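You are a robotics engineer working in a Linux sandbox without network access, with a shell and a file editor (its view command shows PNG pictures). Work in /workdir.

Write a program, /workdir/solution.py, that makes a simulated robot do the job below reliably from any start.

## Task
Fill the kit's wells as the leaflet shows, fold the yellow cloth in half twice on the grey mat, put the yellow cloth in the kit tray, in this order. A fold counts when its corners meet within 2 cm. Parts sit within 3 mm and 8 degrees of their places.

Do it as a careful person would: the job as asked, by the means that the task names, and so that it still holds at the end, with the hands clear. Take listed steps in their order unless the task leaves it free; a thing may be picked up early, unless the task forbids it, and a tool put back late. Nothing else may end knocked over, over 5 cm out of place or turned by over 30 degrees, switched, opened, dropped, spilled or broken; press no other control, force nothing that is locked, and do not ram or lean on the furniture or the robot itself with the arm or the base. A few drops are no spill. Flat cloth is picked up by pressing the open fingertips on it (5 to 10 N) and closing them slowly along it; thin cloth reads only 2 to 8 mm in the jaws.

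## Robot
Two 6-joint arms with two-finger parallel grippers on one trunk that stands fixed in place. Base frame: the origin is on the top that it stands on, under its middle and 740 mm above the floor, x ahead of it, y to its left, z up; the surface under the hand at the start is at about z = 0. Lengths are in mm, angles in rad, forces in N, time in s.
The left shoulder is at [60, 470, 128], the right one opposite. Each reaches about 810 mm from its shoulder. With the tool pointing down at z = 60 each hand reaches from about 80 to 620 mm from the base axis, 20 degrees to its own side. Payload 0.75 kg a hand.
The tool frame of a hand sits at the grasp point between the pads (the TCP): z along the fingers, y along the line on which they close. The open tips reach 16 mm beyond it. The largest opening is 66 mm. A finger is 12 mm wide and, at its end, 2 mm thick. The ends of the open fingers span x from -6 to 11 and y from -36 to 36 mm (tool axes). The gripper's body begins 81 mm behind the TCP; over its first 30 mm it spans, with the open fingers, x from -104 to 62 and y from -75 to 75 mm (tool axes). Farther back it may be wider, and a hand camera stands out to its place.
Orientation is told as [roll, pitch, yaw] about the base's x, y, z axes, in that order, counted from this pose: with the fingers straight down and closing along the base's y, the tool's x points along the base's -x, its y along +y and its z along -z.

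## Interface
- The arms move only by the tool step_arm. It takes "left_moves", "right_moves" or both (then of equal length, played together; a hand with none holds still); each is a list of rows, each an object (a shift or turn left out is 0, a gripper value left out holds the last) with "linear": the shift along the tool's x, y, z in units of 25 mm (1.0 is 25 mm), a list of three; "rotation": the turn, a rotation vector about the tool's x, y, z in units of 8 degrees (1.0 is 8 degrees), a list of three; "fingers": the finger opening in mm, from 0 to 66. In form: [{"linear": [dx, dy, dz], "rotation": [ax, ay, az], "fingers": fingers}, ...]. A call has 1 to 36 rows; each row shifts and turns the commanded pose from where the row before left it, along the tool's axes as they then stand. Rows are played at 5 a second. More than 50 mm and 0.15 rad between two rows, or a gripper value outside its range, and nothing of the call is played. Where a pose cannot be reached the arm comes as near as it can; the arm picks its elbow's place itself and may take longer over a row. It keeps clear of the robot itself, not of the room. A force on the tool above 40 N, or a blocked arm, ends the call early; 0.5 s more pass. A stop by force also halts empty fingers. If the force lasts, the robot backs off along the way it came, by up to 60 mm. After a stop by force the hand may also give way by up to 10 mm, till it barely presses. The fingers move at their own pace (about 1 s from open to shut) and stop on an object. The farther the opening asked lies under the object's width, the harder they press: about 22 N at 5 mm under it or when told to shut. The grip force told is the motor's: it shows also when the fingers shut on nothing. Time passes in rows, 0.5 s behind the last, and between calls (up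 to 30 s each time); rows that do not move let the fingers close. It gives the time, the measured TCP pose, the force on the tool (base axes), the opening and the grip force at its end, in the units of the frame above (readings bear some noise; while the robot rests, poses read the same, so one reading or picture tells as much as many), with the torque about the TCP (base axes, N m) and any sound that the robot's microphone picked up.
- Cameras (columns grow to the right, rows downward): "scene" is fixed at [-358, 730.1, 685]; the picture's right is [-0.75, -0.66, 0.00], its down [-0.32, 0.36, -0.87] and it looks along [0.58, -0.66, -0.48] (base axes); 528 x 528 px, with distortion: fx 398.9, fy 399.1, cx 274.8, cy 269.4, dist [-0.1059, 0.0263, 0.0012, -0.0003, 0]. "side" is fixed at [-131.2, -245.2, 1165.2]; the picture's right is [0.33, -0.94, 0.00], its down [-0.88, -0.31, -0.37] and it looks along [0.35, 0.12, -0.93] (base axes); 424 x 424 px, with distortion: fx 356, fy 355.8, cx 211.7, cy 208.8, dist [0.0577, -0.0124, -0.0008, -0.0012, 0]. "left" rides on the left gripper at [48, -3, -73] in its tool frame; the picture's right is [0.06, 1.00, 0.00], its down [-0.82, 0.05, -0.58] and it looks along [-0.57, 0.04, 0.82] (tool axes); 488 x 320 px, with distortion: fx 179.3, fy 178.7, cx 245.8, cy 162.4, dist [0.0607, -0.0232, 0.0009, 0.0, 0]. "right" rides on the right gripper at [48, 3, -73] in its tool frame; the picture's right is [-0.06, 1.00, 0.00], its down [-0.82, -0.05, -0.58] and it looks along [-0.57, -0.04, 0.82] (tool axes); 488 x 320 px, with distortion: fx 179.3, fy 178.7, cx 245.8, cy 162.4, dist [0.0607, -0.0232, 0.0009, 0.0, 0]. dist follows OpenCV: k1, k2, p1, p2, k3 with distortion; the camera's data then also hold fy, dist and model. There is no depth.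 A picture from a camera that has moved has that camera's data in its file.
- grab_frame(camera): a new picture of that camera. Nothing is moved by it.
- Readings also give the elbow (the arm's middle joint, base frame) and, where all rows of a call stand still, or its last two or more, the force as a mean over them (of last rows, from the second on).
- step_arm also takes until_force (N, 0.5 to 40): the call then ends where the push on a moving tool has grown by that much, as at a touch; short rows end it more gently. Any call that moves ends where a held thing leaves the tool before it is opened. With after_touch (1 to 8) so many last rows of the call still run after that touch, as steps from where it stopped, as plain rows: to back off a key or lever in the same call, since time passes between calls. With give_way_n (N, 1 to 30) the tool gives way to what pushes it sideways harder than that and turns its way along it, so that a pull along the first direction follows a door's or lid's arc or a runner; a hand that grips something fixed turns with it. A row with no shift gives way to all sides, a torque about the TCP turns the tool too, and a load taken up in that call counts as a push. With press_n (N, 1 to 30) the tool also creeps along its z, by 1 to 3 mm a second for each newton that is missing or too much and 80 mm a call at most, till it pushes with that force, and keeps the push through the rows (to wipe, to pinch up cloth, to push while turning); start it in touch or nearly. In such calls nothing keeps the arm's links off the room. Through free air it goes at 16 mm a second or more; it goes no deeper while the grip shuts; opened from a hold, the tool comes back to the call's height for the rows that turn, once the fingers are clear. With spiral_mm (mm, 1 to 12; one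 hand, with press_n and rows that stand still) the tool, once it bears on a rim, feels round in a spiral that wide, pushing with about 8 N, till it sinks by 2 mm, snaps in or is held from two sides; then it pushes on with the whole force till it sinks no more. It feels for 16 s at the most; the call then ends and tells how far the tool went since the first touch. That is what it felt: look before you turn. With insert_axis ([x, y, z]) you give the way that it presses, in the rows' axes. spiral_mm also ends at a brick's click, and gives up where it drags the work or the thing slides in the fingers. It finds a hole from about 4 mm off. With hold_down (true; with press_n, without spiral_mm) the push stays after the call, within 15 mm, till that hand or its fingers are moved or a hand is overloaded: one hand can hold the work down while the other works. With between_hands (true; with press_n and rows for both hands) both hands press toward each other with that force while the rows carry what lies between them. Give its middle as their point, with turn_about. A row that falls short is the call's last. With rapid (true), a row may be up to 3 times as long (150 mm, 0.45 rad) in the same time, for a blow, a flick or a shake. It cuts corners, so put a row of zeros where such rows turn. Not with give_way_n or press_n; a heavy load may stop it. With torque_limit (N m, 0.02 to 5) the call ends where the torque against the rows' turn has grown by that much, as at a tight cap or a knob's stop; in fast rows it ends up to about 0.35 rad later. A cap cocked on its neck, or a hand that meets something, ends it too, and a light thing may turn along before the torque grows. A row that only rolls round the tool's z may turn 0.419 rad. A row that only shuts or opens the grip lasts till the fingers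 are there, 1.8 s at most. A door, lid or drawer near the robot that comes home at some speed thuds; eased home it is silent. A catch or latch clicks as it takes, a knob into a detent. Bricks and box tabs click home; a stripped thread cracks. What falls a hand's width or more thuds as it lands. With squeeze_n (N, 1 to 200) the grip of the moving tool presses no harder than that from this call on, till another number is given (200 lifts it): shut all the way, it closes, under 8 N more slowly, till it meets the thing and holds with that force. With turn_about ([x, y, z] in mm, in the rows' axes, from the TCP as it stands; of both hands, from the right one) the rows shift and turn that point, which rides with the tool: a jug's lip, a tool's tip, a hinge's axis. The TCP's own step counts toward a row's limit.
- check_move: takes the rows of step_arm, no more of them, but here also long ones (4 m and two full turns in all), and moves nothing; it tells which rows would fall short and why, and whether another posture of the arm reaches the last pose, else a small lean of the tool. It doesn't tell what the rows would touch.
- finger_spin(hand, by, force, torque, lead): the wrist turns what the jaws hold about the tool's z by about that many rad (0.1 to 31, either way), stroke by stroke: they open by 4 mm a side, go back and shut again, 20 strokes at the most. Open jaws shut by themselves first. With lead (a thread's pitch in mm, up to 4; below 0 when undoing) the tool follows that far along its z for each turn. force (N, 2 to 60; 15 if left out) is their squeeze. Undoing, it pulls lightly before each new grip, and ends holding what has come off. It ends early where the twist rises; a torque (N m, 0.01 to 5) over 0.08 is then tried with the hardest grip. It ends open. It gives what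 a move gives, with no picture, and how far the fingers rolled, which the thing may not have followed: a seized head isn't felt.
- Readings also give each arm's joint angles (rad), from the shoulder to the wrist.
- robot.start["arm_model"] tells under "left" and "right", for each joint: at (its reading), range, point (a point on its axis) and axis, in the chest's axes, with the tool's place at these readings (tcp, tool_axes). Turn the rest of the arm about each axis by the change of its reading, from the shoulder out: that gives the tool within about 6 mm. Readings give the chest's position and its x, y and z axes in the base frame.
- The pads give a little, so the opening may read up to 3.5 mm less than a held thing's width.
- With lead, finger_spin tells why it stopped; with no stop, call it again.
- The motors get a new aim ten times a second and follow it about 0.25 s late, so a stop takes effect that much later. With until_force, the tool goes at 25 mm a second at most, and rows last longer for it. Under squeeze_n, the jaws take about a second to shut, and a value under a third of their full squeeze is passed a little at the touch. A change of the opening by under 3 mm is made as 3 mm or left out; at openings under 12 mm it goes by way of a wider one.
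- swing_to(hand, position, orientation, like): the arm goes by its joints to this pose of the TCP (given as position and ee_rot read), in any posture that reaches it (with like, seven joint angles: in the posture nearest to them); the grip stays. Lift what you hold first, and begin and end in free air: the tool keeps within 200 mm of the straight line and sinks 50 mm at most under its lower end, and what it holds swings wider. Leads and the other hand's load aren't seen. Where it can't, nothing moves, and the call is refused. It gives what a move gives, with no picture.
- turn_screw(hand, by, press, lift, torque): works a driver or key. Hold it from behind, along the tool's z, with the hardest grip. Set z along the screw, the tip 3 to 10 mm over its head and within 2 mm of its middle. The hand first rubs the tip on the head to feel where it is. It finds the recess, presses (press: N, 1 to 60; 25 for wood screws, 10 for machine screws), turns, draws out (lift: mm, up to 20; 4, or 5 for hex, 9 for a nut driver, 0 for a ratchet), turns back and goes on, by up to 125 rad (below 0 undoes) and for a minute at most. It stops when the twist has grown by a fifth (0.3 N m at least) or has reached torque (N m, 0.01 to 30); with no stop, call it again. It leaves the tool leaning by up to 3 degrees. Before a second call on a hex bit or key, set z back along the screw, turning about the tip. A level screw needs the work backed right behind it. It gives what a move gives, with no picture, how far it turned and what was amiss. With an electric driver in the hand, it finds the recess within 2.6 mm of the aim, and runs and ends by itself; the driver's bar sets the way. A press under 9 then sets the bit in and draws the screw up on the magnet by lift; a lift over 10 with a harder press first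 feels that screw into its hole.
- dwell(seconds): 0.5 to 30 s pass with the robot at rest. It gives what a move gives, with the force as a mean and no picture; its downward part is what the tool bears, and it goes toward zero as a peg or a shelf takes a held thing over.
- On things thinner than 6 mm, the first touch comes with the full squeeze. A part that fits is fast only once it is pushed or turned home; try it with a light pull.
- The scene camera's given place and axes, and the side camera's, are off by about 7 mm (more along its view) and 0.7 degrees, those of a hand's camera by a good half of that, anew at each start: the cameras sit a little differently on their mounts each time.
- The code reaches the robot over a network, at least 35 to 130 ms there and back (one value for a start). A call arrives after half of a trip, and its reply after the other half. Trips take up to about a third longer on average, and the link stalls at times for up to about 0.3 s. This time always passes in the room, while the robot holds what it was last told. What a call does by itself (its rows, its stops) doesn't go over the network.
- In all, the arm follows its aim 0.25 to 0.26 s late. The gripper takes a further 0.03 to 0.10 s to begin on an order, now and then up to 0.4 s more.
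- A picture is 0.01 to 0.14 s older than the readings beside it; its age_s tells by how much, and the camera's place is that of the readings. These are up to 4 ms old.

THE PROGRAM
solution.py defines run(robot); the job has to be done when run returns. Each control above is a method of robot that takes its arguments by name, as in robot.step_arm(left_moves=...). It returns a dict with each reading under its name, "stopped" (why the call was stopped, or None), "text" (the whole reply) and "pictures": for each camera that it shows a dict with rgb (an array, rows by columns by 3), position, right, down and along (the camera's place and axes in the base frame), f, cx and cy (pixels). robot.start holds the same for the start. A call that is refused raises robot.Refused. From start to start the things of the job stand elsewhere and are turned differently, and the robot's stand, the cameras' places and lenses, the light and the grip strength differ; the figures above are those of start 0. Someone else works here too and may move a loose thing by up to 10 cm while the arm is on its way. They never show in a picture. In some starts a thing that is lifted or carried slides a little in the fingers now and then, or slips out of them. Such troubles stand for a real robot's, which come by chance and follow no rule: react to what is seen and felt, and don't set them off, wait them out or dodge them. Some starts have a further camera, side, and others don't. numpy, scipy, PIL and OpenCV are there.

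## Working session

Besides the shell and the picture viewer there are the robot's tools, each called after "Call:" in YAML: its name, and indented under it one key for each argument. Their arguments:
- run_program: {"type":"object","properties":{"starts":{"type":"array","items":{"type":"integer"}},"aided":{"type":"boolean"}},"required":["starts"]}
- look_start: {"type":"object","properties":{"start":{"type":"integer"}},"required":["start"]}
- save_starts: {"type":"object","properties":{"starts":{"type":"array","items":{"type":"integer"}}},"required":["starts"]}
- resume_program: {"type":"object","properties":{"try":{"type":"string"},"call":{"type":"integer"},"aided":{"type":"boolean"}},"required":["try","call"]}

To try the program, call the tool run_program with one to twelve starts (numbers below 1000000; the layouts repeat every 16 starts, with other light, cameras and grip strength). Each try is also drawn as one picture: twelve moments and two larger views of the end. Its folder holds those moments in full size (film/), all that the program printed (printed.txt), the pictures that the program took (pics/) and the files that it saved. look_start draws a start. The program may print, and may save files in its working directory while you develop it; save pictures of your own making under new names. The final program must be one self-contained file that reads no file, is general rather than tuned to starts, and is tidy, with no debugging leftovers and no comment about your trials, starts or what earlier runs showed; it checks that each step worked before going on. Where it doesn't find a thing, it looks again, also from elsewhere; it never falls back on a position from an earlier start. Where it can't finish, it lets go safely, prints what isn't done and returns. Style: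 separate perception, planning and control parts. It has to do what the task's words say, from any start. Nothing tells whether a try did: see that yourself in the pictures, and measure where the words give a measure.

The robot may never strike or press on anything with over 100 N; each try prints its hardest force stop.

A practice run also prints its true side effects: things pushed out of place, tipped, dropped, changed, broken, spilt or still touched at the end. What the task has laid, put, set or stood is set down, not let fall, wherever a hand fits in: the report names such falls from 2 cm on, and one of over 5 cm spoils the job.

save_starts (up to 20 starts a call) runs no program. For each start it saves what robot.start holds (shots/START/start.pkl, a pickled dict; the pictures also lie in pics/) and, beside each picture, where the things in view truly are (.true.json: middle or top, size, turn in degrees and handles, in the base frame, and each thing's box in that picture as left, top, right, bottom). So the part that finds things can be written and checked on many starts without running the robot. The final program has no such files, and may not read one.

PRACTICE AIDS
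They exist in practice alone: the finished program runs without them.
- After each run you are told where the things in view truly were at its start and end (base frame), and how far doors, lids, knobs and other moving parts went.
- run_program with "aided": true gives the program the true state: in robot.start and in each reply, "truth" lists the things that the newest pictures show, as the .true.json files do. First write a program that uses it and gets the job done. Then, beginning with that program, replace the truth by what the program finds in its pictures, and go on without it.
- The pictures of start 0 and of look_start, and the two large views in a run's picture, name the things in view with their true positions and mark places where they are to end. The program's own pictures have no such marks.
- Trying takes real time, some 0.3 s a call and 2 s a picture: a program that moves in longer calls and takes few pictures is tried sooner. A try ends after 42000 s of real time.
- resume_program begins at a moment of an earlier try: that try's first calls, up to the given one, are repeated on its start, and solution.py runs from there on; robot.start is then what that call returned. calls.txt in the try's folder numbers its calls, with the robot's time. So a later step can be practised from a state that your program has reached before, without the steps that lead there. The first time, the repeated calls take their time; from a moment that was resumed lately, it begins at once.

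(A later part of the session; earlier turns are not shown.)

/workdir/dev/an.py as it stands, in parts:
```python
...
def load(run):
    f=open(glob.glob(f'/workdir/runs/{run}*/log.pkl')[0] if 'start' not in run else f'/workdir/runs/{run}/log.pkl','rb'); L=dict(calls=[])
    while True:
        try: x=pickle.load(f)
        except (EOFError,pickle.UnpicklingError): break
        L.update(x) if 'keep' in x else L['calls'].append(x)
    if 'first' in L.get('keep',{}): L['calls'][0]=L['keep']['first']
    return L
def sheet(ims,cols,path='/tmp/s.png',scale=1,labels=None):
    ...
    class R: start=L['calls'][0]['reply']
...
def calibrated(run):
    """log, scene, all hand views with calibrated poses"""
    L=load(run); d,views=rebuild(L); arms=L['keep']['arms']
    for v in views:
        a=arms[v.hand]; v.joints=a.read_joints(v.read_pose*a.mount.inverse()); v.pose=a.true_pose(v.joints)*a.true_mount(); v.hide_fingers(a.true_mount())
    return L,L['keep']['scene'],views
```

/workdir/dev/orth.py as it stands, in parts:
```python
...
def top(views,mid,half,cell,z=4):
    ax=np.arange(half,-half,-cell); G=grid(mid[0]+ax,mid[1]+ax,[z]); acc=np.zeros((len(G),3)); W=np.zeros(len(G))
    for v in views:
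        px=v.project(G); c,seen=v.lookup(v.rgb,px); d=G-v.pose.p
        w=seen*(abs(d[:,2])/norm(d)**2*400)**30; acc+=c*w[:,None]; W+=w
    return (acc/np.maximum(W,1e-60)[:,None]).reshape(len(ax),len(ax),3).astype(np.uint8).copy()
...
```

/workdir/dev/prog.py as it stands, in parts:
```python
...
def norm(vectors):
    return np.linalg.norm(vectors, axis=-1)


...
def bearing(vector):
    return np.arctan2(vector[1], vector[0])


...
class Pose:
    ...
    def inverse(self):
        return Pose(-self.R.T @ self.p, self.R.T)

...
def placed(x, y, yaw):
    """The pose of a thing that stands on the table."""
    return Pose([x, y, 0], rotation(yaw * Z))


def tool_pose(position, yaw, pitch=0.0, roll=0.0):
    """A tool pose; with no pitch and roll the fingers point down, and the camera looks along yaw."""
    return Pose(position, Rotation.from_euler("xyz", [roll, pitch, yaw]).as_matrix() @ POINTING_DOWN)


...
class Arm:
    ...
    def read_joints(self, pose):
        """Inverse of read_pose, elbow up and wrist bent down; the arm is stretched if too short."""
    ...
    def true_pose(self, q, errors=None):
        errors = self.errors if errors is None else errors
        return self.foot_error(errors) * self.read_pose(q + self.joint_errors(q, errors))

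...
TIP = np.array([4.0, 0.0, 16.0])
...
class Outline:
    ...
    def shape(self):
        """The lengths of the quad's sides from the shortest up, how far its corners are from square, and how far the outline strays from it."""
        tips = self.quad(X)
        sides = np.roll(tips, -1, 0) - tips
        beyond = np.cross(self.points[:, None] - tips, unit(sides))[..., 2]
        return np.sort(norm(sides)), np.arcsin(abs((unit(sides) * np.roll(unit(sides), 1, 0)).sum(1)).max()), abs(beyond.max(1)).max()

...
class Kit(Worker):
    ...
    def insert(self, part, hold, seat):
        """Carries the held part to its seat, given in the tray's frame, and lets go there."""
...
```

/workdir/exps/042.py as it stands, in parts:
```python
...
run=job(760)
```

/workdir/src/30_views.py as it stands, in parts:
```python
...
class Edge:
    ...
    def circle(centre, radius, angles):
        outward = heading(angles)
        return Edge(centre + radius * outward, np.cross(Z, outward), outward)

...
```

```bash
cd /workdir; cat dev/f2seq.py; cat dev/harness.py; cat dev/job.py
```

```text
import sys,re; sys.path.insert(0,'/workdir/dev')
from an import *
# f2seq.py RUN[/k]...: corners (Tb Bb Bt Tt) at each call of the k-th second fold, in the frame of its place
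for x in sys.argv[1:]:
    run,k=(x.split('/')+['0'])[:2]; L=load(run); K=L['keep']; off=K['off']; arms=K['arms']
    a=[s for s in K['snaps'] if s[0]=='second fold pinch'][int(k)][1]; b=min(l[1] for l in K['looks'] if l[1]>a)
    def tip(c,n):
        r=c['reply']; ro,pi,ya=r[n+'_ee_rot']; return arms[n].true_pose(arms[n].read_joints(tool_pose(r[n+'_position'],ya,pi,ro)))
    cs=[(i,c) for i,c in enumerate(L['calls']) if a-6<=i<b and 'left_position' in c['reply'] and c['name']!='grab_frame']
    C=off(np.array(L['calls'][b]['truth']['yellow cloth']['own_corners'])); o=np.array([1,2,3,0]) 
    Cp=off(np.array(L['calls'][a]['truth']['yellow cloth']['own_corners'])); f=PACKET_PLACES[0].inverse(); P_=f(Cp)
    o=np.lexsort((-P_[:,2],P_[:,0]<P_[:,0].mean()))[[0,1,3,2]]
    print('==',x,o)
    for i,c in cs:
        t=c['truth']['yellow cloth']; Q=f(off(np.array(t['own_corners'])))[o]; r=c['reply']
        print(i,round(c['time']),np.round(Q).astype(int).tolist(),t['top_z'],[np.round(f(tip(c,n)(TIP))).astype(int).tolist() for n in ('left','right')],r['left_finger_gap'],r['right_finger_gap'],np.round(f.R@tip(c,'left').R[:,2]*100).astype(int))
import sys,pickle,time,traceback,shutil
sys.path.insert(0,'/workdir/dev')
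import numpy as np
import prog as P
np.set_printoptions(precision=1,suppress=True,linewidth=200)
class Proxy:
    """records every call; keeps the truth; say() writes to log.txt"""
    def __init__(s,robot):
        s._r=robot; s.start=robot.start; s.Refused=robot.Refused; s.calls=[]; s.truth={}; s.t0=time.time(); s.time=0; s.f=open('log.txt','w'); s.keep={}; s.n=0; s.dump=open('log.pkl','wb')
        s._note('start',{},robot.start); shutil.copy('/workdir/dev/prog.py','prog_used.py')
    def _note(s,name,kw,r):
        for t in r.get('truth',[]) or []:
            if 'centre' in t and not(t['name']=='leaflet' and t['centre'][1]>500): s.truth[t['name']]=t
        s.time=r.get('time',s.time); s.last=r
        pickle.dump(dict(name=name,kw=kw,reply=dict(r),truth=dict(s.truth),time=s.time),s.dump); s.calls.append(dict(name=name))
    def __getattr__(s,name):
        if name.startswith('_'): raise AttributeError(name)
        def call(**kw):
            r=getattr(s._r,name)(**kw); s.n+=1; s._note(name,kw,r)
            if r.get('stopped') and 'until_force' not in kw: s.say('STOP',r['stopped'][:150])
            return r
        return call
    def say(s,*a): print(f'[{s.n} {s.time:.0f}s]',*a,file=s.f,flush=True)
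    def corners(s): return np.array(s.truth['yellow cloth']['own_corners'])
    def save(s): pickle.dump(dict(keep=s.keep),s.dump); s.dump.flush(); s.say('real',round(time.time()-s.t0))
def harnessed(body):
    def run(robot):
        r=Proxy(robot); P.LOG=r.say; P.ROBOT=r
        try: body(r)
        except BaseException: r.say(traceback.format_exc()); print(traceback.format_exc().splitlines()[-1][:80])
        finally: r.save()
    return run
"""the whole job under the harness: logs the truth beside what the program sees"""
import os,re
from harness import *
from prog import *
START=int(re.search(r'start(\d+)',os.getcwd()).group(1)) if 'start' in os.getcwd() else 0
def ints(a): return np.round(a).astype(int).tolist()
class TimeUp(BaseException): pass
def apart(r):
    C=r.corners(); return np.sort(norm(C[:,None]-C)[np.triu_indices(4,1)])
def hooks(r,cap=1e9,after=None):
    """after(r,cloth) runs after each look"""
    r.keep.update(looks=[],snaps=[]); survey0=P.survey; make0=P.Cloth.make; r.move=r.made=None
    def survey(d):
        scene,o=survey0(d); tc=r.truth['kit tray']['centre']; r.off=scene.tray*placed(tc[0],tc[1],0).inverse(); r.d=d
        r.keep.update(arms=d.arms,scene=scene,off=r.off); return scene,o
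    def make(c,move): r.move=move; make0(c,move); r.made=move
    def which(c):
        dist=norm((r.off(r.corners())-c.tip)[:,:2]); return f'c{dist.argmin()}@{dist.min():.0f} m{c.merit:.2f}'
    def looked(c,n):
        idx=[i for i,x in enumerate(r.calls) if x['name']=='grab_frame'][-n]; C=r.off(r.corners()); t=r.truth['yellow cloth']; s,sk,st=c.outline.shape()
        m=r.made; r.made=None; kind=m.kind if m else 'none'; r.keep['looks'].append((kind,idx,len(r.calls)))
        seen=('| seen',round(c.outline.area/900),ints(s),round(sk/DEG,1),round(st,1),'ok' if c.outline.has_form(c.form) else 'not')
        if kind in ('first fold','second fold','smooth','stow'):
            end,way=(np.mean([s.poses[i](TIP) for s in m.sweeps.values()],0) for i in (-1,-2)); laid=placed(*end[:2],bearing(end-way))
            r.say('RESULT',kind,'pairs',ints(apart(r)),'C',ints(laid.inverse()(C)),t['top_z'],*seen)
        else: r.say('LOOK',kind,n,ints(C),ints(apart(r)),t['lies_open'],t['top_z'],*seen)
        if after: after(r,c,kind)
        if r.time>cap and (c.form==0 or c.spoilt): raise TimeUp
    def snap(tag):
        m=r.move; sw=m.sweeps
        if not (tag in ('second fold pinch','clasp down','smooth pinch','stow pinch','smooth land') or (tag.endswith('pinch') and not m.force)): return
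        n0=len(r.calls); [r.d.look(n) for n in (min(sw),'scene')]; r.keep['snaps'].append((tag,n0,len(r.calls))); C=r.off(r.corners())
        if m.kind=='second fold':
            a,b=(sw[n].poses[1 if tag.endswith(('tent','down','sunk','pinch')) else -1](TIP) for n in ('left','right')); f=line_across(a,b)[0]
        elif m.kind in ('smooth','stow'):
            p=r.d.hands['right'].pose; f=placed(*p(TIP)[:2],bearing(-sw['right'].side*p.R[:,1]))
        else: f=Pose()
        r.say(tag,ints(f.inverse()(C)),[ints(f.inverse()(r.d.hands[n].pose(TIP))) for n in sorted(sw)],[r.d.hands[n].gap for n in sorted(sw)],r.truth['yellow cloth']['top_z'])
    P.survey,P.Cloth.make,P.WHICH,P.LOOKED,P.SNAP=survey,make,which,looked,snap
def job(cap=1e9,after=None,before=None):
    def body(r):
        hooks(r,cap,after)
        if before: before(r)
        P.print=lambda *a: (r.say('PRINT',*a),print(*a))
        try: P.run(r)
        except TimeUp: r.say('time up')
    return harnessed(body)
```

```bash
cd /workdir; cat > dev/f2c.py <<'E'
import re,glob,sys,ast,numpy as np
rows=[]
for f in sorted(sum((glob.glob(f'/workdir/runs/{r}_start*/log.txt') for r in sys.argv[1:]),[])):
    last=None;gap=None
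    for l in open(f):
        m=re.search(r'pinched l -?\d+N gap ([\d.]+) r -?\d+N gap ([\d.]+)|pinched r -?\d+N gap ([\d.]+) l -?\d+N gap ([\d.]+)',l)
        if m: g=m.groups(); gap=(g[0],g[1]) if g[0] else (g[3],g[2])
        m=re.search(r'RESULT (second fold|stow) pairs (\[.*?\]) C (\[\[.*?\]\]) ([\d.]+) \| seen \d+ (\[.*\]) ([\d.]+) ([\d.]+)',l)
        if m:
            kind=m.group(1); pairs,C,top,s,sk,st=[ast.literal_eval(x) for x in m.groups()[1:]]; C=np.array(C,float)
            if kind=='stow':
                if last: last.append(max(pairs)); last=None
                continue
            ok=min(s)>134 and max(s)<164 and sk<4.5 and st<8.7
            last=[max(pairs),f.split('/')[-2][9:],ok,C.astype(int).tolist(),gap,top,max(s),st]; rows.append(last)
for r in sorted(rows,key=lambda r:r[0]):
    if r[2]: print(*r[:2],*r[3:])
E
python3 dev/f2c.py 040 041 042
```

```text
7 184 [[-111, -96, 6], [-107, -93, 1], [-111, -93, 2], [-111, -94, 4]] ('4.7', '4.2') 14.0 153 1.6 21
7 186 [[-111, -91, 6], [-111, -87, 1], [-113, -90, 2], [-111, -91, 4]] ('6.0', '4.8') 13.0 153 3.1 5
8 154 [[-107, -92, 7], [-107, -90, 1], [-113, -90, 2], [-114, -88, 5]] ('5.2', '4.6') 19.0 153 3.4
10 166 [[-105, -94, 1], [-112, -91, 4], [-114, -94, 7], [-105, -92, 7]] ('4.6', '4.8') 23.0 155 4.4 36
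10 168 [[-108, -89, 10], [-107, -91, 1], [-112, -89, 1], [-111, -91, 6]] ('5.7', '5.4') 13.0 153 2.0
10 175 [[-112, -88, 10], [-108, -85, 1], [-111, -86, 2], [-114, -87, 9]] ('6.2', '4.8') 13.0 152 1.6 9
11 159 [[-110, -90, 10], [-106, -86, 1], [-111, -88, 2], [-113, -88, 8]] ('5.1', '4.4') 13.0 152 2.3 9
12 167 [[-119, -87, 12], [-112, -83, 4], [-121, -83, 8], [-122, -84, 10]] ('5.9', '6.2') 19.0 155 2.8 9
13 160 [[-92, -93, 1], [-103, -91, 1], [-105, -95, 2], [-102, -99, 4]] ('4.8', '2.9') 17.0 154 4.1 9
13 179 [[-115, -88, 6], [-105, -86, 1], [-118, -88, 2], [-118, -84, 5]] ('5.5', '3.1') 16.0 155 3.7 9
14 160 [[-106, -92, 1], [-112, -87, 4], [-119, -90, 6], [-113, -90, 8]] ('4.8', '2.9') 16.0 155 2.5
14 162 [[-110, -96, 6], [-102, -89, 1], [-114, -90, 1], [-115, -93, 3]] ('4.9', '3.2') 17.0 153 2.6 8
14 168 [[-104, -104, 5], [-91, -103, 1], [-102, -106, 2], [-104, -104, 4]] ('6.2', '4.9') 18.0 151 3.1 8
15 155 [[-109, -95, 6], [-100, -96, 1], [-110, -96, 1], [-114, -93, 4]] ('4.8', '3.0') 16.0 154 2.9
15 174 [[-112, -91, 13], [-104, -95, 1], [-114, -93, 2], [-114, -92, 4]] ('6.0', '3.1') 17.0 152 3.4 15
16 151 [[-106, -85, 1], [-120, -76, 3], [-119, -80, 5], [-114, -86, 6]] ('4.8', '5.2') 24.0 156 4.7
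16 151 [[-96, -106, 1], [-104, -104, 6], [-110, -101, 6], [-108, -100, 8]] ('4.4', '5.2') 20.0 158 7.0
16 155 [[-106, -99, 5], [-105, -94, 1], [-115, -93, 2], [-120, -91, 3]] ('4.8', '5.2') 21.0 160 6.5
16 157 [[-94, -101, 1], [-106, -99, 4], [-109, -101, 6], [-103, -98, 9]] ('3.9', '4.5') 18.0 154 3.5
16 161 [[-104, -98, 5], [-91, -94, 1], [-100, -93, 1], [-107, -98, 1]] ('4.8', '4.0') 27.0 152 3.2
16 165 [[-106, -92, 6], [-91, -93, 1], [-102, -90, 1], [-107, -93, 4]] ('4.2', '3.1') 20.0 152 2.3 10
16 170 [[-105, -96, 6], [-94, -100, 1], [-105, -98, 1], [-109, -97, 3]] ('4.2', '3.1') 20.0 153 3.9
16 173 [[-103, -103, 6], [-92, -105, 1], [-108, -101, 1], [-108, -105, 4]] ('4.6', '4.0') 17.0 152 2.8 30
16 174 [[-111, -94, 7], [-100, -87, 1], [-110, -88, 1], [-115, -90, 6]] ('4.2', '2.9') 20.0 153 2.1 9
16 181 [[-112, -95, 5], [-99, -91, 1], [-111, -94, 1], [-115, -90, 3]] ('4.1', '3.2') 17.0 153 3.2 12
16 183 [[-112, -91, 9], [-100, -93, 1], [-115, -91, 2], [-114, -90, 8]] ('5.0', '4.3') 18.0 153 4.0 10
17 159 [[-109, -84, 8], [-98, -87, 1], [-111, -86, 1], [-114, -84, 4]] ('4.4', '3.0') 18.0 155 3.0 10
17 162 [[-100, -103, 8], [-91, -108, 1], [-105, -105, 2], [-108, -104, 4]] ('4.8', '3.6') 21.0 152 3.9
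17 164 [[-103, -98, 8], [-108, -85, 1], [-115, -87, 2], [-115, -88, 6]] ('4.3', '4.6') 26.0 158 8.6
18 170 [[-104, -96, 5], [-90, -99, 1], [-105, -98, 1], [-108, -95, 2]] ('3.6', '2.9') 22.0 153 2.9 9
19 167 [[-108, -92, 11], [-93, -96, 1], [-108, -92, 1], [-108, -96, 11]] ('4.6', '5.1') 19.0 152 3.4
19 176 [[-110, -93, 10], [-93, -94, 1], [-105, -95, 3], [-110, -92, 8]] ('4.5', '3.0') 19.0 152 2.9 12
20 156 [[-107, -94, 5], [-92, -92, 1], [-106, -94, 1], [-112, -90, 2]] ('4.9', '3.1') 18.0 152 3.3 46
20 158 [[-114, -86, 9], [-100, -92, 1], [-117, -87, 2], [-117, -84, 8]] ('4.6', '3.6') 17.0 156 5.1
20 177 [[-113, -82, 10], [-97, -91, 1], [-107, -88, 2], [-115, -84, 2]] ('4.8', '3.7') 20.0 155 5.9 13
21 182 [[-98, -98, 1], [-106, -96, 8], [-116, -91, 7], [-112, -89, 9]] ('4.8', '4.4') 19.0 158 7.3 15
22 185 [[-106, -92, 7], [-91, -77, 1], [-106, -86, 1], [-105, -91, 6]] ('5.3', '3.1') 23.0 151 3.0 12
24 163 [[-92, -106, 9], [-94, -83, 1], [-100, -92, 2], [-102, -98, 7]] ('4.7', '3.1') 29.0 154 6.3
24 180 [[-113, -87, 13], [-94, -94, 1], [-107, -89, 1], [-111, -88, 1]] ('4.7', '3.4') 22.0 155 7.0 12
32 169 [[-90, -92, 1], [-87, -69, 9], [-110, -88, 16], [-108, -89, 22]] ('5.1', '5.5') 22.0 151 3.8
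```

```bash
cd /workdir; cat exps/039.py | head -40; python3 dev/f2c.py 038 039; grep -h "RESULT stow" runs/042_start*/log.txt | cut -c1-170
```

```text
import sys; sys.path.insert(0,'/workdir/dev')
from job import *
def before(r):
    P.ARCH_HEIGHTS={"right":22,"left":(13,16)[START%2]}; P.PACKET_DRAW=(0,14,24)[START%3]; r.say('ARCH',P.ARCH_HEIGHTS,P.PACKET_DRAW)
def after(r,c,kind):
    if kind=='second fold' and not c.outline.has_folds(2): raise TimeUp
run=job(520,after,before)
12 138 [[-116, -89, 6], [-108, -81, 1], [-118, -88, 1], [-118, -88, 4]] ('5.6', '4.5') 16.0 153 3.0 16
14 148 [[-107, -91, 7], [-96, -91, 1], [-106, -91, 1], [-109, -91, 6]] ('4.3', '3.2') 19.0 153 2.4 9
16 130 [[-104, -101, 3], [-88, -104, 1], [-94, -106, 1], [-104, -102, 1]] ('4.0', '3.4') 19.0 155 6.7 51
16 146 [[-90, -100, 6], [-82, -96, 1], [-93, -96, 1], [-97, -102, 3]] ('3.6', '3.2') 18.0 153 3.0 7
17 140 [[-86, -100, 1], [-95, -96, 4], [-102, -94, 4], [-99, -94, 6]] ('4.2', '3.1') 18.0 155 4.9 30
17 143 [[-95, -99, 13], [-87, -97, 1], [-99, -95, 3], [-101, -95, 10]] ('4.7', '3.0') 18.0 154 3.5 13
18 135 [[-115, -89, 10], [-100, -91, 1], [-110, -91, 4], [-113, -87, 8]] ('4.3', '5.0') 20.0 151 2.9 11
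18 144 [[-117, -90, 8], [-103, -86, 1], [-116, -88, 1], [-120, -90, 7]] ('4.8', '4.5') 19.0 151 3.9 9
19 141 [[-114, -89, 6], [-119, -86, 1], [-131, -82, 1], [-132, -81, 4]] ('4.4', '3.0') 27.0 163 8.6 41
19 147 [[-102, -93, 1], [-119, -86, 2], [-120, -93, 5], [-113, -92, 6]] ('3.9', '3.9') 20.0 156 3.7 12
20 129 [[-117, -91, 5], [-100, -99, 1], [-110, -98, 1], [-118, -92, 1]] ('5.2', '4.2') 20.0 155 6.2 10
20 150 [[-100, -96, 1], [-109, -92, 5], [-119, -89, 6], [-116, -90, 7]] ('4.6', '4.9') 18.0 157 6.6 14
29 132 [[-104, -99, 9], [-87, -82, 1], [-104, -97, 1], [-112, -95, 4]] ('4.6', '3.2') 20.0 156 5.4 41
32 134 [[-100, -100, 5], [-73, -84, 1], [-96, -105, 1], [-97, -104, 4]] ('4.7', '5.0') 16.0 151 3.1 9
41 142 [[-63, -101, 1], [-102, -99, 3], [-104, -106, 6], [-90, -110, 6]] ('4.4', '3.1') 26.0 159 6.9 31
[339 522s] RESULT stow pairs [1, 2, 7, 8, 9, 9] C [[-139, -54, 14], [-136, -54, 5], [-136, -53, 7], [-140, -53, 13]] 17.0 | seen 24 [146, 147, 148, 149] 1.7 1.8 ok
[292 438s] RESULT stow pairs [2, 5, 7, 8, 12, 12] C [[-141, -47, 14], [-134, -52, 5], [-139, -51, 7], [-141, -46, 12]] 19.0 | seen 25 [147, 148, 150, 150] 2.2 2.0 ok
[287 428s] RESULT stow pairs [5, 7, 9, 11, 13, 13] C [[-139, -50, 13], [-133, -59, 5], [-138, -57, 5], [-143, -51, 7]] 18.0 | seen 25 [144, 148, 150, 153] 2.6 3.7 ok
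[475 712s] RESULT stow pairs [2, 3, 4, 7, 9, 9] C [[-138, -59, 10], [-132, -61, 5], [-139, -60, 7], [-139, -57, 9]] 19.0 | seen 25 [147, 149, 149, 150] 1.0 2.0 ok
[426 679s] RESULT stow pairs [5, 6, 6, 7, 11, 12] C [[-141, -51, 13], [-135, -59, 6], [-138, -55, 8], [-141, -50, 7]] 18.0 | seen 24 [145, 146, 150, 152] 2.3 4.0 ok
[603 908s] RESULT stow pairs [4, 5, 7, 7, 8, 12] C [[-140, -54, 10], [-134, -57, 5], [-141, -56, 7], [-142, -50, 9]] 18.0 | seen 25 [146, 149, 150, 150] 1.5 2.6 ok
[340 515s] RESULT stow pairs [4, 8, 8, 9, 14, 15] C [[-132, -57, 5], [-136, -56, 12], [-141, -47, 12], [-138, -48, 14]] 18.0 | seen 25 [146, 147, 151, 157] 3.2 3.9 ok
[285 434s] RESULT stow pairs [3, 5, 6, 8, 9, 10] C [[-140, -57, 13], [-137, -60, 5], [-143, -57, 8], [-142, -55, 12]] 16.0 | seen 24 [147, 148, 148, 150] 1.5 2.1 ok
[346 525s] RESULT stow pairs [1, 6, 6, 18, 21, 21] C [[-118, -70, 10], [-135, -59, 5], [-136, -59, 6], [-134, -61, 11]] 23.0 | seen 25 [144, 147, 151, 158] 4.7 9.6 not
[289 426s] RESULT stow pairs [2, 5, 6, 9, 10, 12] C [[-140, -52, 15], [-135, -49, 5], [-140, -49, 7], [-140, -51, 13]] 18.0 | seen 24 [146, 147, 147, 149] 1.8 2.4 ok
[358 526s] RESULT stow pairs [2, 2, 2, 4, 4, 5] C [[-133, -66, 10], [-133, -64, 5], [-134, -65, 7], [-133, -66, 8]] 17.0 | seen 24 [147, 148, 149, 150] 1.4 2.3 ok
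```

```bash
cd /workdir; python3 dev/f2seq.py 042_start176 042_start186 2>&1 | cut -c1-210
```

```text
== 042_start176 [1 2 3 0]
235 359 [[86, -84, 11], [91, -82, 5], [-205, -94, 3], [-208, -96, 5]] 11.0 [[-55, -74, 45], [-61, 42, 4]] 43.5 44.0 [   0    0 -100]
236 363 [[84, -71, 11], [90, -70, 5], [-204, -79, 3], [-206, -79, 5]] 18.0 [[-55, -74, 44], [-60, 42, 4]] 43.5 3.1 [   0    0 -100]
237 366 [[60, -49, 12], [65, -49, 5], [-181, -59, 3], [-181, -60, 5]] 35.0 [[-59, -27, 54], [-64, 87, 18]] 61.5 3.0 [   0   -1 -100]
238 367 [[60, -49, 12], [65, -49, 5], [-181, -59, 3], [-181, -60, 5]] 34.0 [[-59, -27, 15], [-64, 87, 18]] 61.5 3.0 [   0    0 -100]
239 368 [[60, -49, 12], [65, -49, 5], [-181, -59, 3], [-181, -60, 5]] 34.0 [[-60, -28, 12], [-64, 88, 18]] 61.5 3.0 [   0    0 -100]
240 374 [[49, -52, 11], [54, -52, 5], [-177, -59, 3], [-178, -59, 5]] 34.0 [[-61, -29, 11], [-63, 88, 19]] 4.5 3.0 [   0    0 -100]
243 378 [[-222, -74, 34], [-234, -71, 28], [-255, -55, 29], [-260, -61, 38]] 172.0 [[-225, -49, 154], [-189, 56, 156]] 4.5 3.1 [-57  21 -80]
244 382 [[-101, -87, 1], [-110, -88, 3], [-117, -86, 8], [-116, -88, 11]] 35.0 [[-1, -51, 13], [-2, 60, 9]] 4.3 3.2 [   1    1 -100]
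245 383 [[-95, -89, 1], [-107, -90, 4], [-113, -87, 8], [-114, -89, 11]] 33.0 [[0, -52, 11], [0, 59, 9]] 4.3 3.2 [   0    1 -100]
246 384 [[-95, -89, 1], [-107, -90, 4], [-113, -87, 8], [-114, -89, 11]] 32.0 [[1, -52, 10], [1, 59, 9]] 4.3 3.2 [   0    1 -100]
247 386 [[-97, -89, 1], [-109, -90, 3], [-116, -88, 7], [-115, -88, 9]] 37.0 [[0, -52, 11], [0, 59, 9]] 17.3 16.1 [   0    1 -100]
248 387 [[-93, -92, 1], [-105, -93, 3], [-110, -91, 7], [-109, -91, 10]] 33.0 [[15, -61, 7], [16, 58, 9]] 17.3 16.2 [  -1   -1 -100]
249 389 [[-93, -92, 1], [-105, -93, 3], [-110, -90, 8], [-110, -91, 10]] 19.0 [[16, -61, 74], [15, 56, 80]] 17.3 16.1 [  -1   -2 -100]
250 392 [[-93, -92, 1], [-105, -93, 3], [-110, -90, 8], [-110, -91, 10]] 19.0 [[16, -61, 75], [261, 297, 215]] 17.3 65.8 [  -1   -2 -100]
251 397 [[-93, -92, 1], [-105, -93, 3], [-110, -90, 8], [-110, -91, 10]] 19.0 [[-108, -84, 233], [262, 297, 214]] 65.8 65.8 [  -3   -4 -100]
== 042_start186 [1 2 3 0]
299 439 [[89, -90, 5], [89, -92, 3], [-207, -94, 1], [-207, -96, 2]] 11.0 [[-61, -78, 46], [-62, 37, 3]] 44.0 43.6 [   0    0 -100]
300 448 [[88, -77, 5], [89, -80, 4], [-206, -80, 1], [-206, -81, 2]] 17.0 [[-62, -79, 44], [-60, 36, 3]] 44.0 4.8 [   0    0 -100]
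301 450 [[67, -54, 5], [68, -57, 4], [-181, -61, 1], [-180, -61, 3]] 34.0 [[-62, -33, 54], [-59, 83, 14]] 62.0 4.8 [   0    0 -100]
302 452 [[67, -54, 5], [68, -57, 4], [-180, -60, 1], [-180, -61, 3]] 34.0 [[-62, -33, 13], [-59, 83, 14]] 62.0 4.8 [   0    0 -100]
303 453 [[67, -54, 5], [68, -57, 4], [-180, -60, 1], [-180, -61, 3]] 34.0 [[-60, -34, 13], [-59, 83, 14]] 62.0 4.8 [   0    0 -100]
304 461 [[58, -57, 5], [59, -60, 3], [-175, -62, 1], [-173, -63, 3]] 34.0 [[-57, -32, 14], [-59, 84, 16]] 6.0 4.8 [   0    0 -100]
307 465 [[-235, -65, 27], [-242, -70, 27], [-245, -65, 31], [-259, -61, 39]] 170.0 [[-228, -48, 155], [-189, 58, 155]] 4.6 4.4 [-57  20 -80]
308 469 [[-108, -93, 1], [-111, -98, 2], [-109, -99, 4], [-108, -101, 6]] 32.0 [[1, -54, 11], [-11, 55, 7]] 4.4 4.8 [   0    0 -100]
309 471 [[-110, -86, 1], [-113, -90, 2], [-111, -91, 4], [-111, -91, 6]] 30.0 [[2, -53, 10], [0, 56, 8]] 4.4 4.8 [   0    1 -100]
310 472 [[-111, -85, 1], [-113, -88, 2], [-112, -88, 4], [-112, -90, 6]] 30.0 [[1, -53, 10], [1, 59, 8]] 4.4 4.6 [   1    0 -100]
311 473 [[-112, -85, 1], [-115, -87, 2], [-113, -88, 4], [-114, -89, 6]] 30.0 [[-2, -58, 6], [1, 59, 8]] 17.4 17.6 [   0   -1 -100]
312 474 [[-111, -85, 1], [-113, -88, 2], [-111, -89, 4], [-111, -89, 6]] 29.0 [[13, -58, 9], [15, 59, 9]] 17.6 17.6 [   0   -1 -100]
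313 476 [[-111, -85, 1], [-113, -88, 2], [-111, -89, 4], [-111, -89, 6]] 13.0 [[13, -58, 76], [20, 61, 82]] 17.6 17.6 [   0   -1 -100]
314 479 [[-111, -85, 1], [-113, -88, 2], [-111, -89, 4], [-111, -89, 6]] 13.0 [[14, -58, 77], [281, 306, 215]] 17.6 65.6 [   0   -1 -100]
315 484 [[-111, -85, 1], [-113, -88, 2], [-111, -89, 4], [-111, -89, 6]] 13.0 [[-116, -82, 236], [283, 306, 214]] 65.8 65.6 [  -3   -3 -100]
```

```bash
cd /workdir; cat dev/an.py; cat dev/post.py; cat dev/peek2.py; cat dev/kindidx.py
```

```text
import sys,pickle,glob
sys.path.insert(0,'/workdir/dev')
import numpy as np, cv2
from prog import *
import prog as P
np.set_printoptions(precision=1,suppress=True,linewidth=200)
def load(run):
    f=open(glob.glob(f'/workdir/runs/{run}*/log.pkl')[0] if 'start' not in run else f'/workdir/runs/{run}/log.pkl','rb'); L=dict(calls=[])
    while True:
        try: x=pickle.load(f)
        except (EOFError,pickle.UnpicklingError): break
        L.update(x) if 'keep' in x else L['calls'].append(x)
    if 'first' in L.get('keep',{}): L['calls'][0]=L['keep']['first']
    return L
def sheet(ims,cols,path='/tmp/s.png',scale=1,labels=None):
    ims=[np.clip(i,0,255).astype(np.uint8) for i in ims]
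    ims=[np.dstack([i]*3) if i.ndim==2 else i for i in ims]
    if scale!=1: ims=[cv2.resize(i,None,fx=scale,fy=scale,interpolation=cv2.INTER_CUBIC if scale>1 else cv2.INTER_AREA) for i in ims]
    h=max(i.shape[0] for i in ims); w=max(i.shape[1] for i in ims); rows=-(-len(ims)//cols)
    S=np.zeros((rows*h,cols*w,3),np.uint8)
    for k,i in enumerate(ims):
        i=i.copy()
        if labels: cv2.putText(i,str(labels[k]),(3,14),0,0.45,(255,0,255),1)
        S[k//cols*h:k//cols*h+i.shape[0],k%cols*w:k%cols*w+i.shape[1]]=i
    cv2.imwrite(path,S[...,::-1])
def dots(im,px,col=(255,0,0),s=1,r=1):
    for p in np.reshape(px,(-1,2)):
        if abs(p).max()<5000: cv2.circle(im,tuple(int(round(v*16)) for v in ((p+.5)*s-.5)),int(r*16),col,-1,cv2.LINE_AA,4)
def big(v,s): return cv2.resize(np.clip(v.rgb,0,255).astype(np.uint8),None,fx=s,fy=s,interpolation=cv2.INTER_CUBIC)
def grabs(L,cam=None):
    return [(i,c) for i,c in enumerate(L['calls']) if c['name']=='grab_frame' and (cam is None or c['kw']['camera']==cam)]
def rebuild(L,upto=None):
    """driver + hand views from a log"""
    class R: start=L['calls'][0]['reply']
    d=Driver(R()); views=[]; mounts={'left':[],'right':[]}
    for i,c in enumerate(L['calls'][:upto]):
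        if c['name']=='grab_frame':
            cam=c['kw']['camera']; v=View(c['reply']['pictures'][cam]); v.index=i; v.truth=c['truth']
            if cam in d.hands:
                h=d.hands[cam]; v.hand=cam; v.gap=h.gap; mounts[cam].append(h.read.inverse()*v.read_pose); views.append(v)
        elif 'left_position' in c['reply']: d.take(c['reply'])
    for n,a in d.arms.items():
        if mounts[n]: a.mount=Pose(np.mean([m.p for m in mounts[n]],0),Rotation.from_matrix([m.R for m in mounts[n]]).mean().as_matrix())
    for v in views: a=d.arms[v.hand]; v.joints=a.read_joints(v.read_pose*a.mount.inverse())
    return d,views
def calibrated(run):
    """log, scene, all hand views with calibrated poses"""
    L=load(run); d,views=rebuild(L); arms=L['keep']['arms']
    for v in views:
        a=arms[v.hand]; v.joints=a.read_joints(v.read_pose*a.mount.inverse()); v.pose=a.true_pose(v.joints)*a.true_mount(); v.hide_fingers(a.true_mount())
    return L,L['keep']['scene'],views
import sys; sys.path.insert(0,'/workdir/dev')
from orth import *
# post.py index cols half cell runs...: the index-th look of each run, contrast stretched
def one(run,k,half,cell):
    L,sc,vs=calibrated(run); off=L['keep']['off']; tag,a,b=L['keep']['looks'][k]
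    t=L['calls'][b-1]['truth']['yellow cloth']; C=off(np.array(t['own_corners'])); mid=(C.min(0)+C.max(0))/4+off(np.array(t['centre']))/2
    im=top([v for v in vs if a<=v.index<b],mid,half,cell).astype(float); y=(im[...,0]+im[...,1])/2-im[...,2]>50
    lo,hi=np.percentile(im[y][:,1],[1,99.5]); g=np.clip((im[...,1]-lo)/(hi-lo),0,1)*215+40
    im=np.where(y[...,None],g[...,None]*[1,1,.6],im*.35).astype(np.uint8).copy()
    for j,c in enumerate(C):
        p=((mid+half-c)[[1,0]]/cell).astype(int); cv2.circle(im,tuple(p),3,(255,0,0),1); cv2.putText(im,f'{j}:{c[2]:.0f}',tuple(p+[5,5]),0,0.36,(255,40,40),1)
    return im,f"{run[9:]}/{k} {t['lies_open']} t{t['top_z']:.0f}"
if __name__=='__main__':
    r=[one(x.split('/')[0],int(x.split('/')[1]) if '/' in x else int(sys.argv[1]),float(sys.argv[3]),float(sys.argv[4])) for x in sys.argv[5:]]
    sheet([x[0] for x in r],int(sys.argv[2]),labels=[x[1] for x in r])
import sys,re; sys.path.insert(0,'/workdir/dev')
from an import *
# peek2.py pattern cols RUN...
ims=[];lab=[]
for run in sys.argv[3:]:
    L=load(run); seen=set()
    for tag,a,b in L['keep'].get('snaps',[]):
        if re.search(sys.argv[1],tag) and tag not in seen:
            seen.add(tag)
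            for c in L['calls'][a:b]:
                if c['name']=='grab_frame' and c['kw']['camera']=='left':
                    im=np.asarray(c['reply']['pictures']['left']['rgb'])[40:220,125:365].astype(float)
                    ims.append(cv2.resize(np.clip(im*1.15,0,255),None,fx=2,fy=2,interpolation=cv2.INTER_CUBIC)); lab.append(f"{run[9:]} {tag}")
sheet(ims,int(sys.argv[2]),labels=lab)
import sys; sys.path.insert(0,'/workdir/dev')
from an import *
# kindidx.py kind RUN... : run/index of the looks after moves of this kind
for run in sys.argv[2:]:
    for k,(tag,a,b) in enumerate(load(run)['keep']['looks']):
        if tag==sys.argv[1]: print(f'{run}/{k}',end=' ')
```

```bash
cd /workdir; cat > dev/packets.py <<'E'
import sys; sys.path.insert(0,'/workdir/dev')
from orth import *
# packets.py cols RUN...: the packets after the second fold, turned into their place's frame (x to the right)
def one(run):
    L,sc,vs=calibrated(run); off=L['keep']['off']; out=[]
    for tag,a,b in L['keep']['looks']:
        if tag!='second fold': continue
        t=L['calls'][b-1]['truth']['yellow cloth']; C=off(np.array(t['own_corners'])); pl=PACKET_PLACES[0]; mid=pl([-50,0,0]); half,cell=170,.6
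        im=top([v for v in vs if a<=v.index<b],mid,half,cell).astype(float); y=(im[...,0]+im[...,1])/2-im[...,2]>50
        lo,hi=np.percentile(im[y][:,1],[1,99.5]); g=np.clip((im[...,1]-lo)/(hi-lo),0,1)*215+40
        im=np.where(y[...,None],g[...,None]*[1,1,.6],im*.35).astype(np.uint8).copy()
        px=lambda c:((mid+half-c)[[1,0]]/cell).astype(int)
        for j,c in enumerate(C): cv2.circle(im,tuple(px(c)),3,(255,0,0) if c[2]>C[:,2].min() else (0,0,255),1)
        for yy in (-54,59): cv2.circle(im,tuple(px(pl([0,yy,0]))),4,(0,160,0),-1)
        n=im.shape[0]; im=cv2.warpAffine(im,cv2.getRotationMatrix2D((n/2,n/2),128-90,1),(n,n))[n//2-175:n//2+175,n//2-175:n//2+175]
        out.append((im,f"{run[9:]} {pdist(C).max():.0f} t{t['top_z']:.0f}"))
    return out
r=sum((one(x) for x in sys.argv[2:]),[]); sheet([x[0] for x in r],int(sys.argv[1]),labels=[x[1] for x in r])
E
python3 dev/packets.py 4 $(for s in 175 176 177 179 180 181 182 183 184 185 186 178; do echo 042_start$s; done)
```

```text
(no output)
```

View /tmp/s.png

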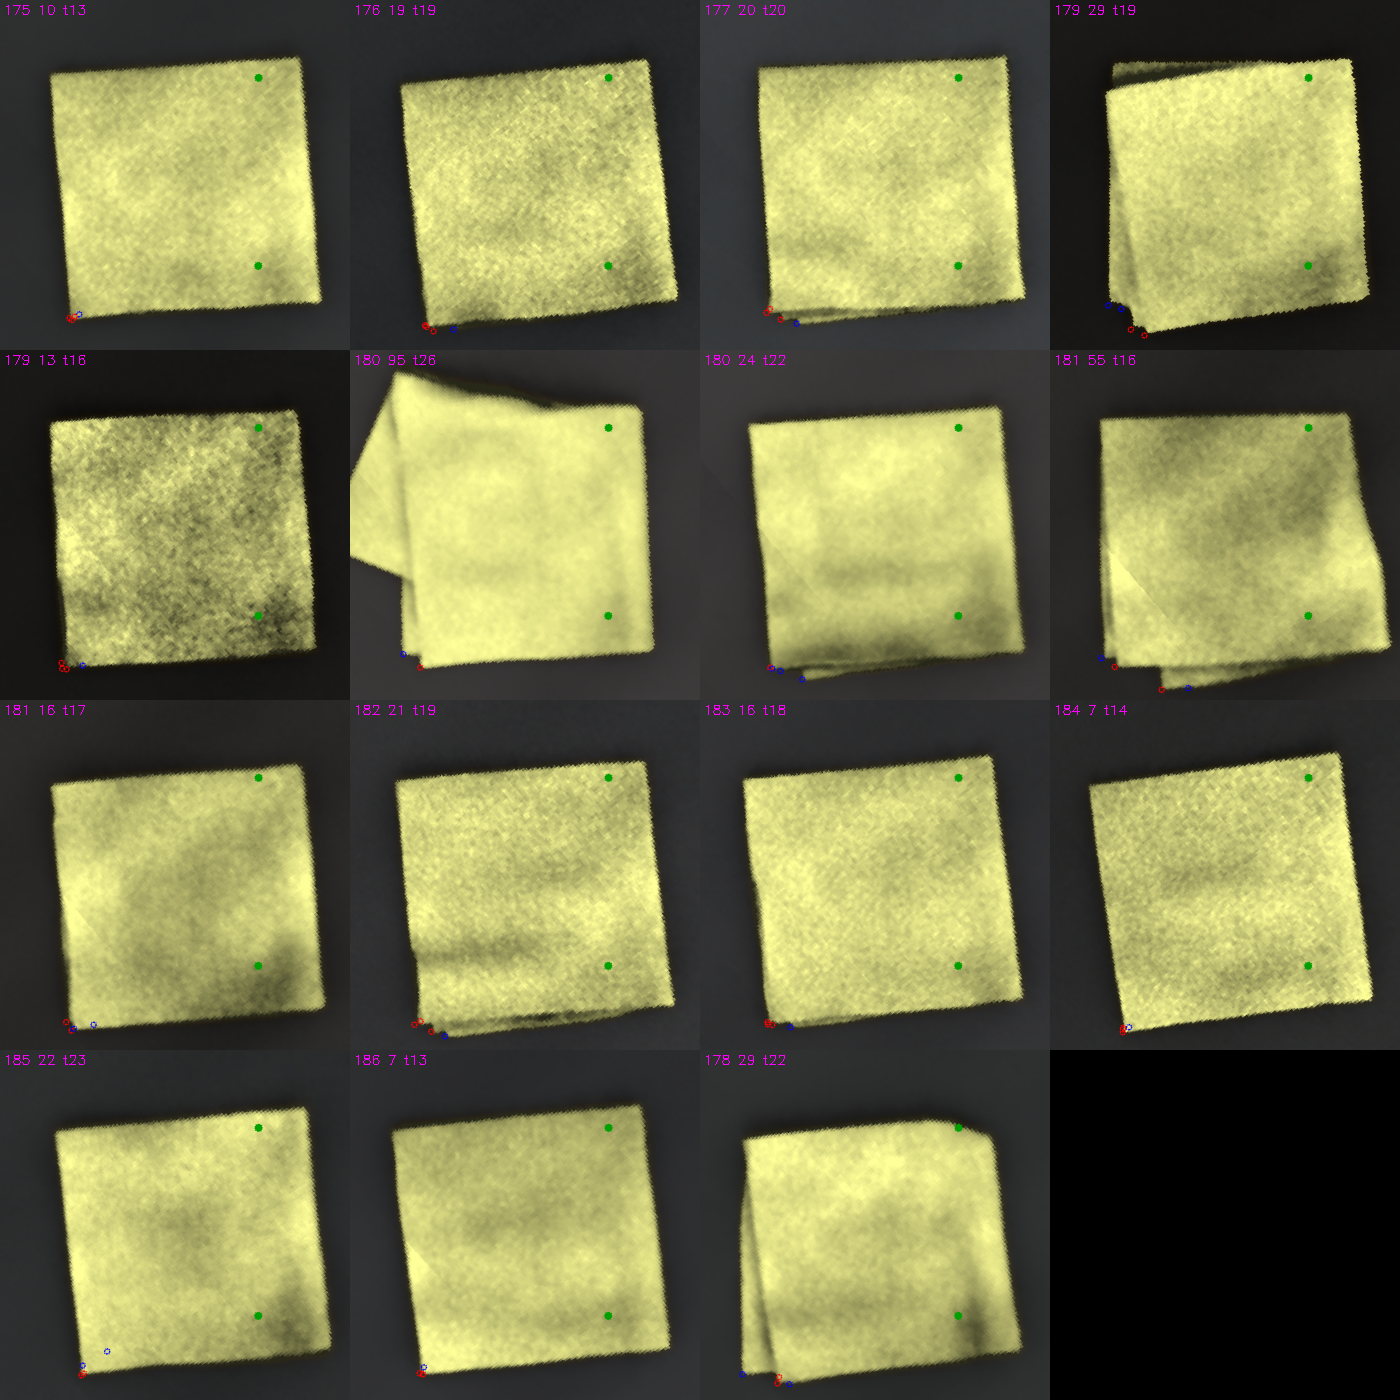

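```bash
cd /workdir; cat > dev/stowseq.py <<'E'
import sys,re; sys.path.insert(0,'/workdir/dev')
from an import *
# stowseq.py tag RUN...: corners (Tb Bb Bt Tt) relative to Bb, in the hand's frame, at each call of the last stow
for run in sys.argv[2:]:
    L=load(run); K=L['keep']; off=K['off']; arms=K['arms']
    ss=[s for s in K['snaps'] if s[0]==sys.argv[1]+' pinch']
    if not ss: continue
    a=ss[-1][1]; b=min(l[1] for l in K['looks'] if l[1]>a)
    def tip(c,n):
        r=c['reply']; ro,pi,ya=r[n+'_ee_rot']; return arms[n].true_pose(arms[n].read_joints(tool_pose(r[n+'_position'],ya,pi,ro)))
    cs=[(i,c) for i,c in enumerate(L['calls']) if a-5<=i<b and 'left_position' in c['reply'] and c['name']!='grab_frame']
    C=np.array(cs[0][1]['truth']['yellow cloth']['own_corners']); z=np.argsort(C[:,2]); o=[1,2,3,0]
    print('==',run,np.round(C[o,2]))
    for i,c in cs[:-3]:
        t=c['truth']['yellow cloth']; Q=off(np.array(t['own_corners']))[o]; p=tip(c,'right'); y=p.R[:,1]*np.sign(p.R[:,1]@(p.p-Q.mean(0))); f=placed(*p(TIP)[:2],bearing(y)).inverse(); Q=f(Q)
        print(i,round(c['time']),np.round(Q).astype(int).tolist(),'d',np.round(norm(Q-f(p(TIP)))-norm(Q[1]-f(p(TIP)))).astype(int),t['top_z'],round(p(TIP)[2]),c['reply']['right_finger_gap'])
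E
python3 dev/stowseq.py stow 042_start176 042_start180 042_start183 | cut -c1-200
```

```text
== 042_start176 [ 1.  3.  8. 10.]
271 417 [[-132, -74, 1], [-144, -74, 3], [-149, -70, 8], [-148, -70, 10]] d [-10   0   3   3] 20.0 4 37.8
272 418 [[-132, -75, 1], [-144, -74, 3], [-148, -71, 7], [-148, -71, 10]] d [-10   0   2   3] 20.0 4 37.4
275 420 [[-116, -75, 1], [-128, -74, 3], [-130, -70, 7], [-131, -71, 9]] d [-9  0  0  1] 20.0 6 3.9
278 423 [[-96, -77, 1], [-108, -76, 3], [-110, -73, 7], [-110, -73, 9]] d [-8  0 -1 -2] 71.0 58 3.8
279 426 [[-127, -67, 5], [-133, -66, 7], [-135, -62, 12], [-137, -62, 14]] d [-5  0  0  2] 30.0 18 3.7
280 427 [[-130, -64, 5], [-135, -63, 7], [-137, -59, 12], [-139, -59, 14]] d [-4  0  0  2] 25.0 13 3.8
281 428 [[-127, -66, 5], [-132, -65, 7], [-134, -61, 12], [-136, -61, 14]] d [-4  0  0  2] 28.0 15 3.8
282 429 [[-127, -66, 5], [-132, -65, 7], [-135, -61, 12], [-136, -61, 13]] d [-4  0  1  2] 27.0 16 16.8
== 042_start180 [ 1.  1.  1. 13.]
406 658 [[-132, -77, 1], [-144, -70, 1], [-149, -68, 1], [-150, -68, 13]] d [-8  0  3  5] 22.0 4 38.0
407 659 [[-131, -76, 1], [-143, -70, 1], [-148, -68, 1], [-149, -68, 12]] d [-8  0  3  5] 22.0 4 38.0
410 662 [[-119, -75, 1], [-131, -68, 1], [-134, -65, 1], [-135, -66, 9]] d [-7  0  2  3] 20.0 6 4.1
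413 665 [[-110, -68, 1], [-121, -62, 1], [-125, -59, 1], [-127, -62, 2]] d [-6  0  2  4] 70.0 57 4.0
414 667 [[-128, -72, 6], [-131, -69, 8], [-136, -64, 7], [-137, -65, 13]] d [-1  0  2  3] 27.0 14 4.1
415 668 [[-128, -72, 6], [-132, -69, 8], [-136, -64, 7], [-137, -65, 13]] d [-2  0  1  3] 26.0 14 4.1
416 669 [[-130, -72, 6], [-133, -68, 8], [-137, -64, 7], [-139, -65, 13]] d [-1  0  2  4] 21.0 13 17.1
== 042_start183 [1. 2. 8. 9.]
265 414 [[-138, -71, 1], [-151, -68, 2], [-151, -67, 8], [-149, -69, 9]] d [-11   0  -1  -2] 18.0 4 38.0
266 415 [[-137, -72, 1], [-151, -68, 2], [-151, -67, 8], [-148, -69, 9]] d [-11   0  -1  -2] 18.0 3 38.3
269 417 [[-120, -73, 1], [-134, -69, 2], [-133, -66, 8], [-131, -68, 9]] d [-10   0  -2  -3] 21.0 5 5.3
272 420 [[-103, -78, 1], [-115, -75, 2], [-115, -73, 8], [-112, -75, 9]] d [-8  0 -3 -5] 67.0 55 5.3
273 423 [[-130, -74, 5], [-137, -72, 8], [-136, -70, 12], [-135, -72, 13]] d [-5  0 -2 -2] 23.0 12 5.6
274 424 [[-130, -73, 5], [-137, -71, 8], [-136, -69, 12], [-135, -70, 13]] d [-5  0 -2 -2] 25.0 14 5.3
275 425 [[-130, -74, 5], [-137, -72, 8], [-136, -70, 12], [-135, -72, 13]] d [-5  0 -2 -2] 22.0 15 18.2
```

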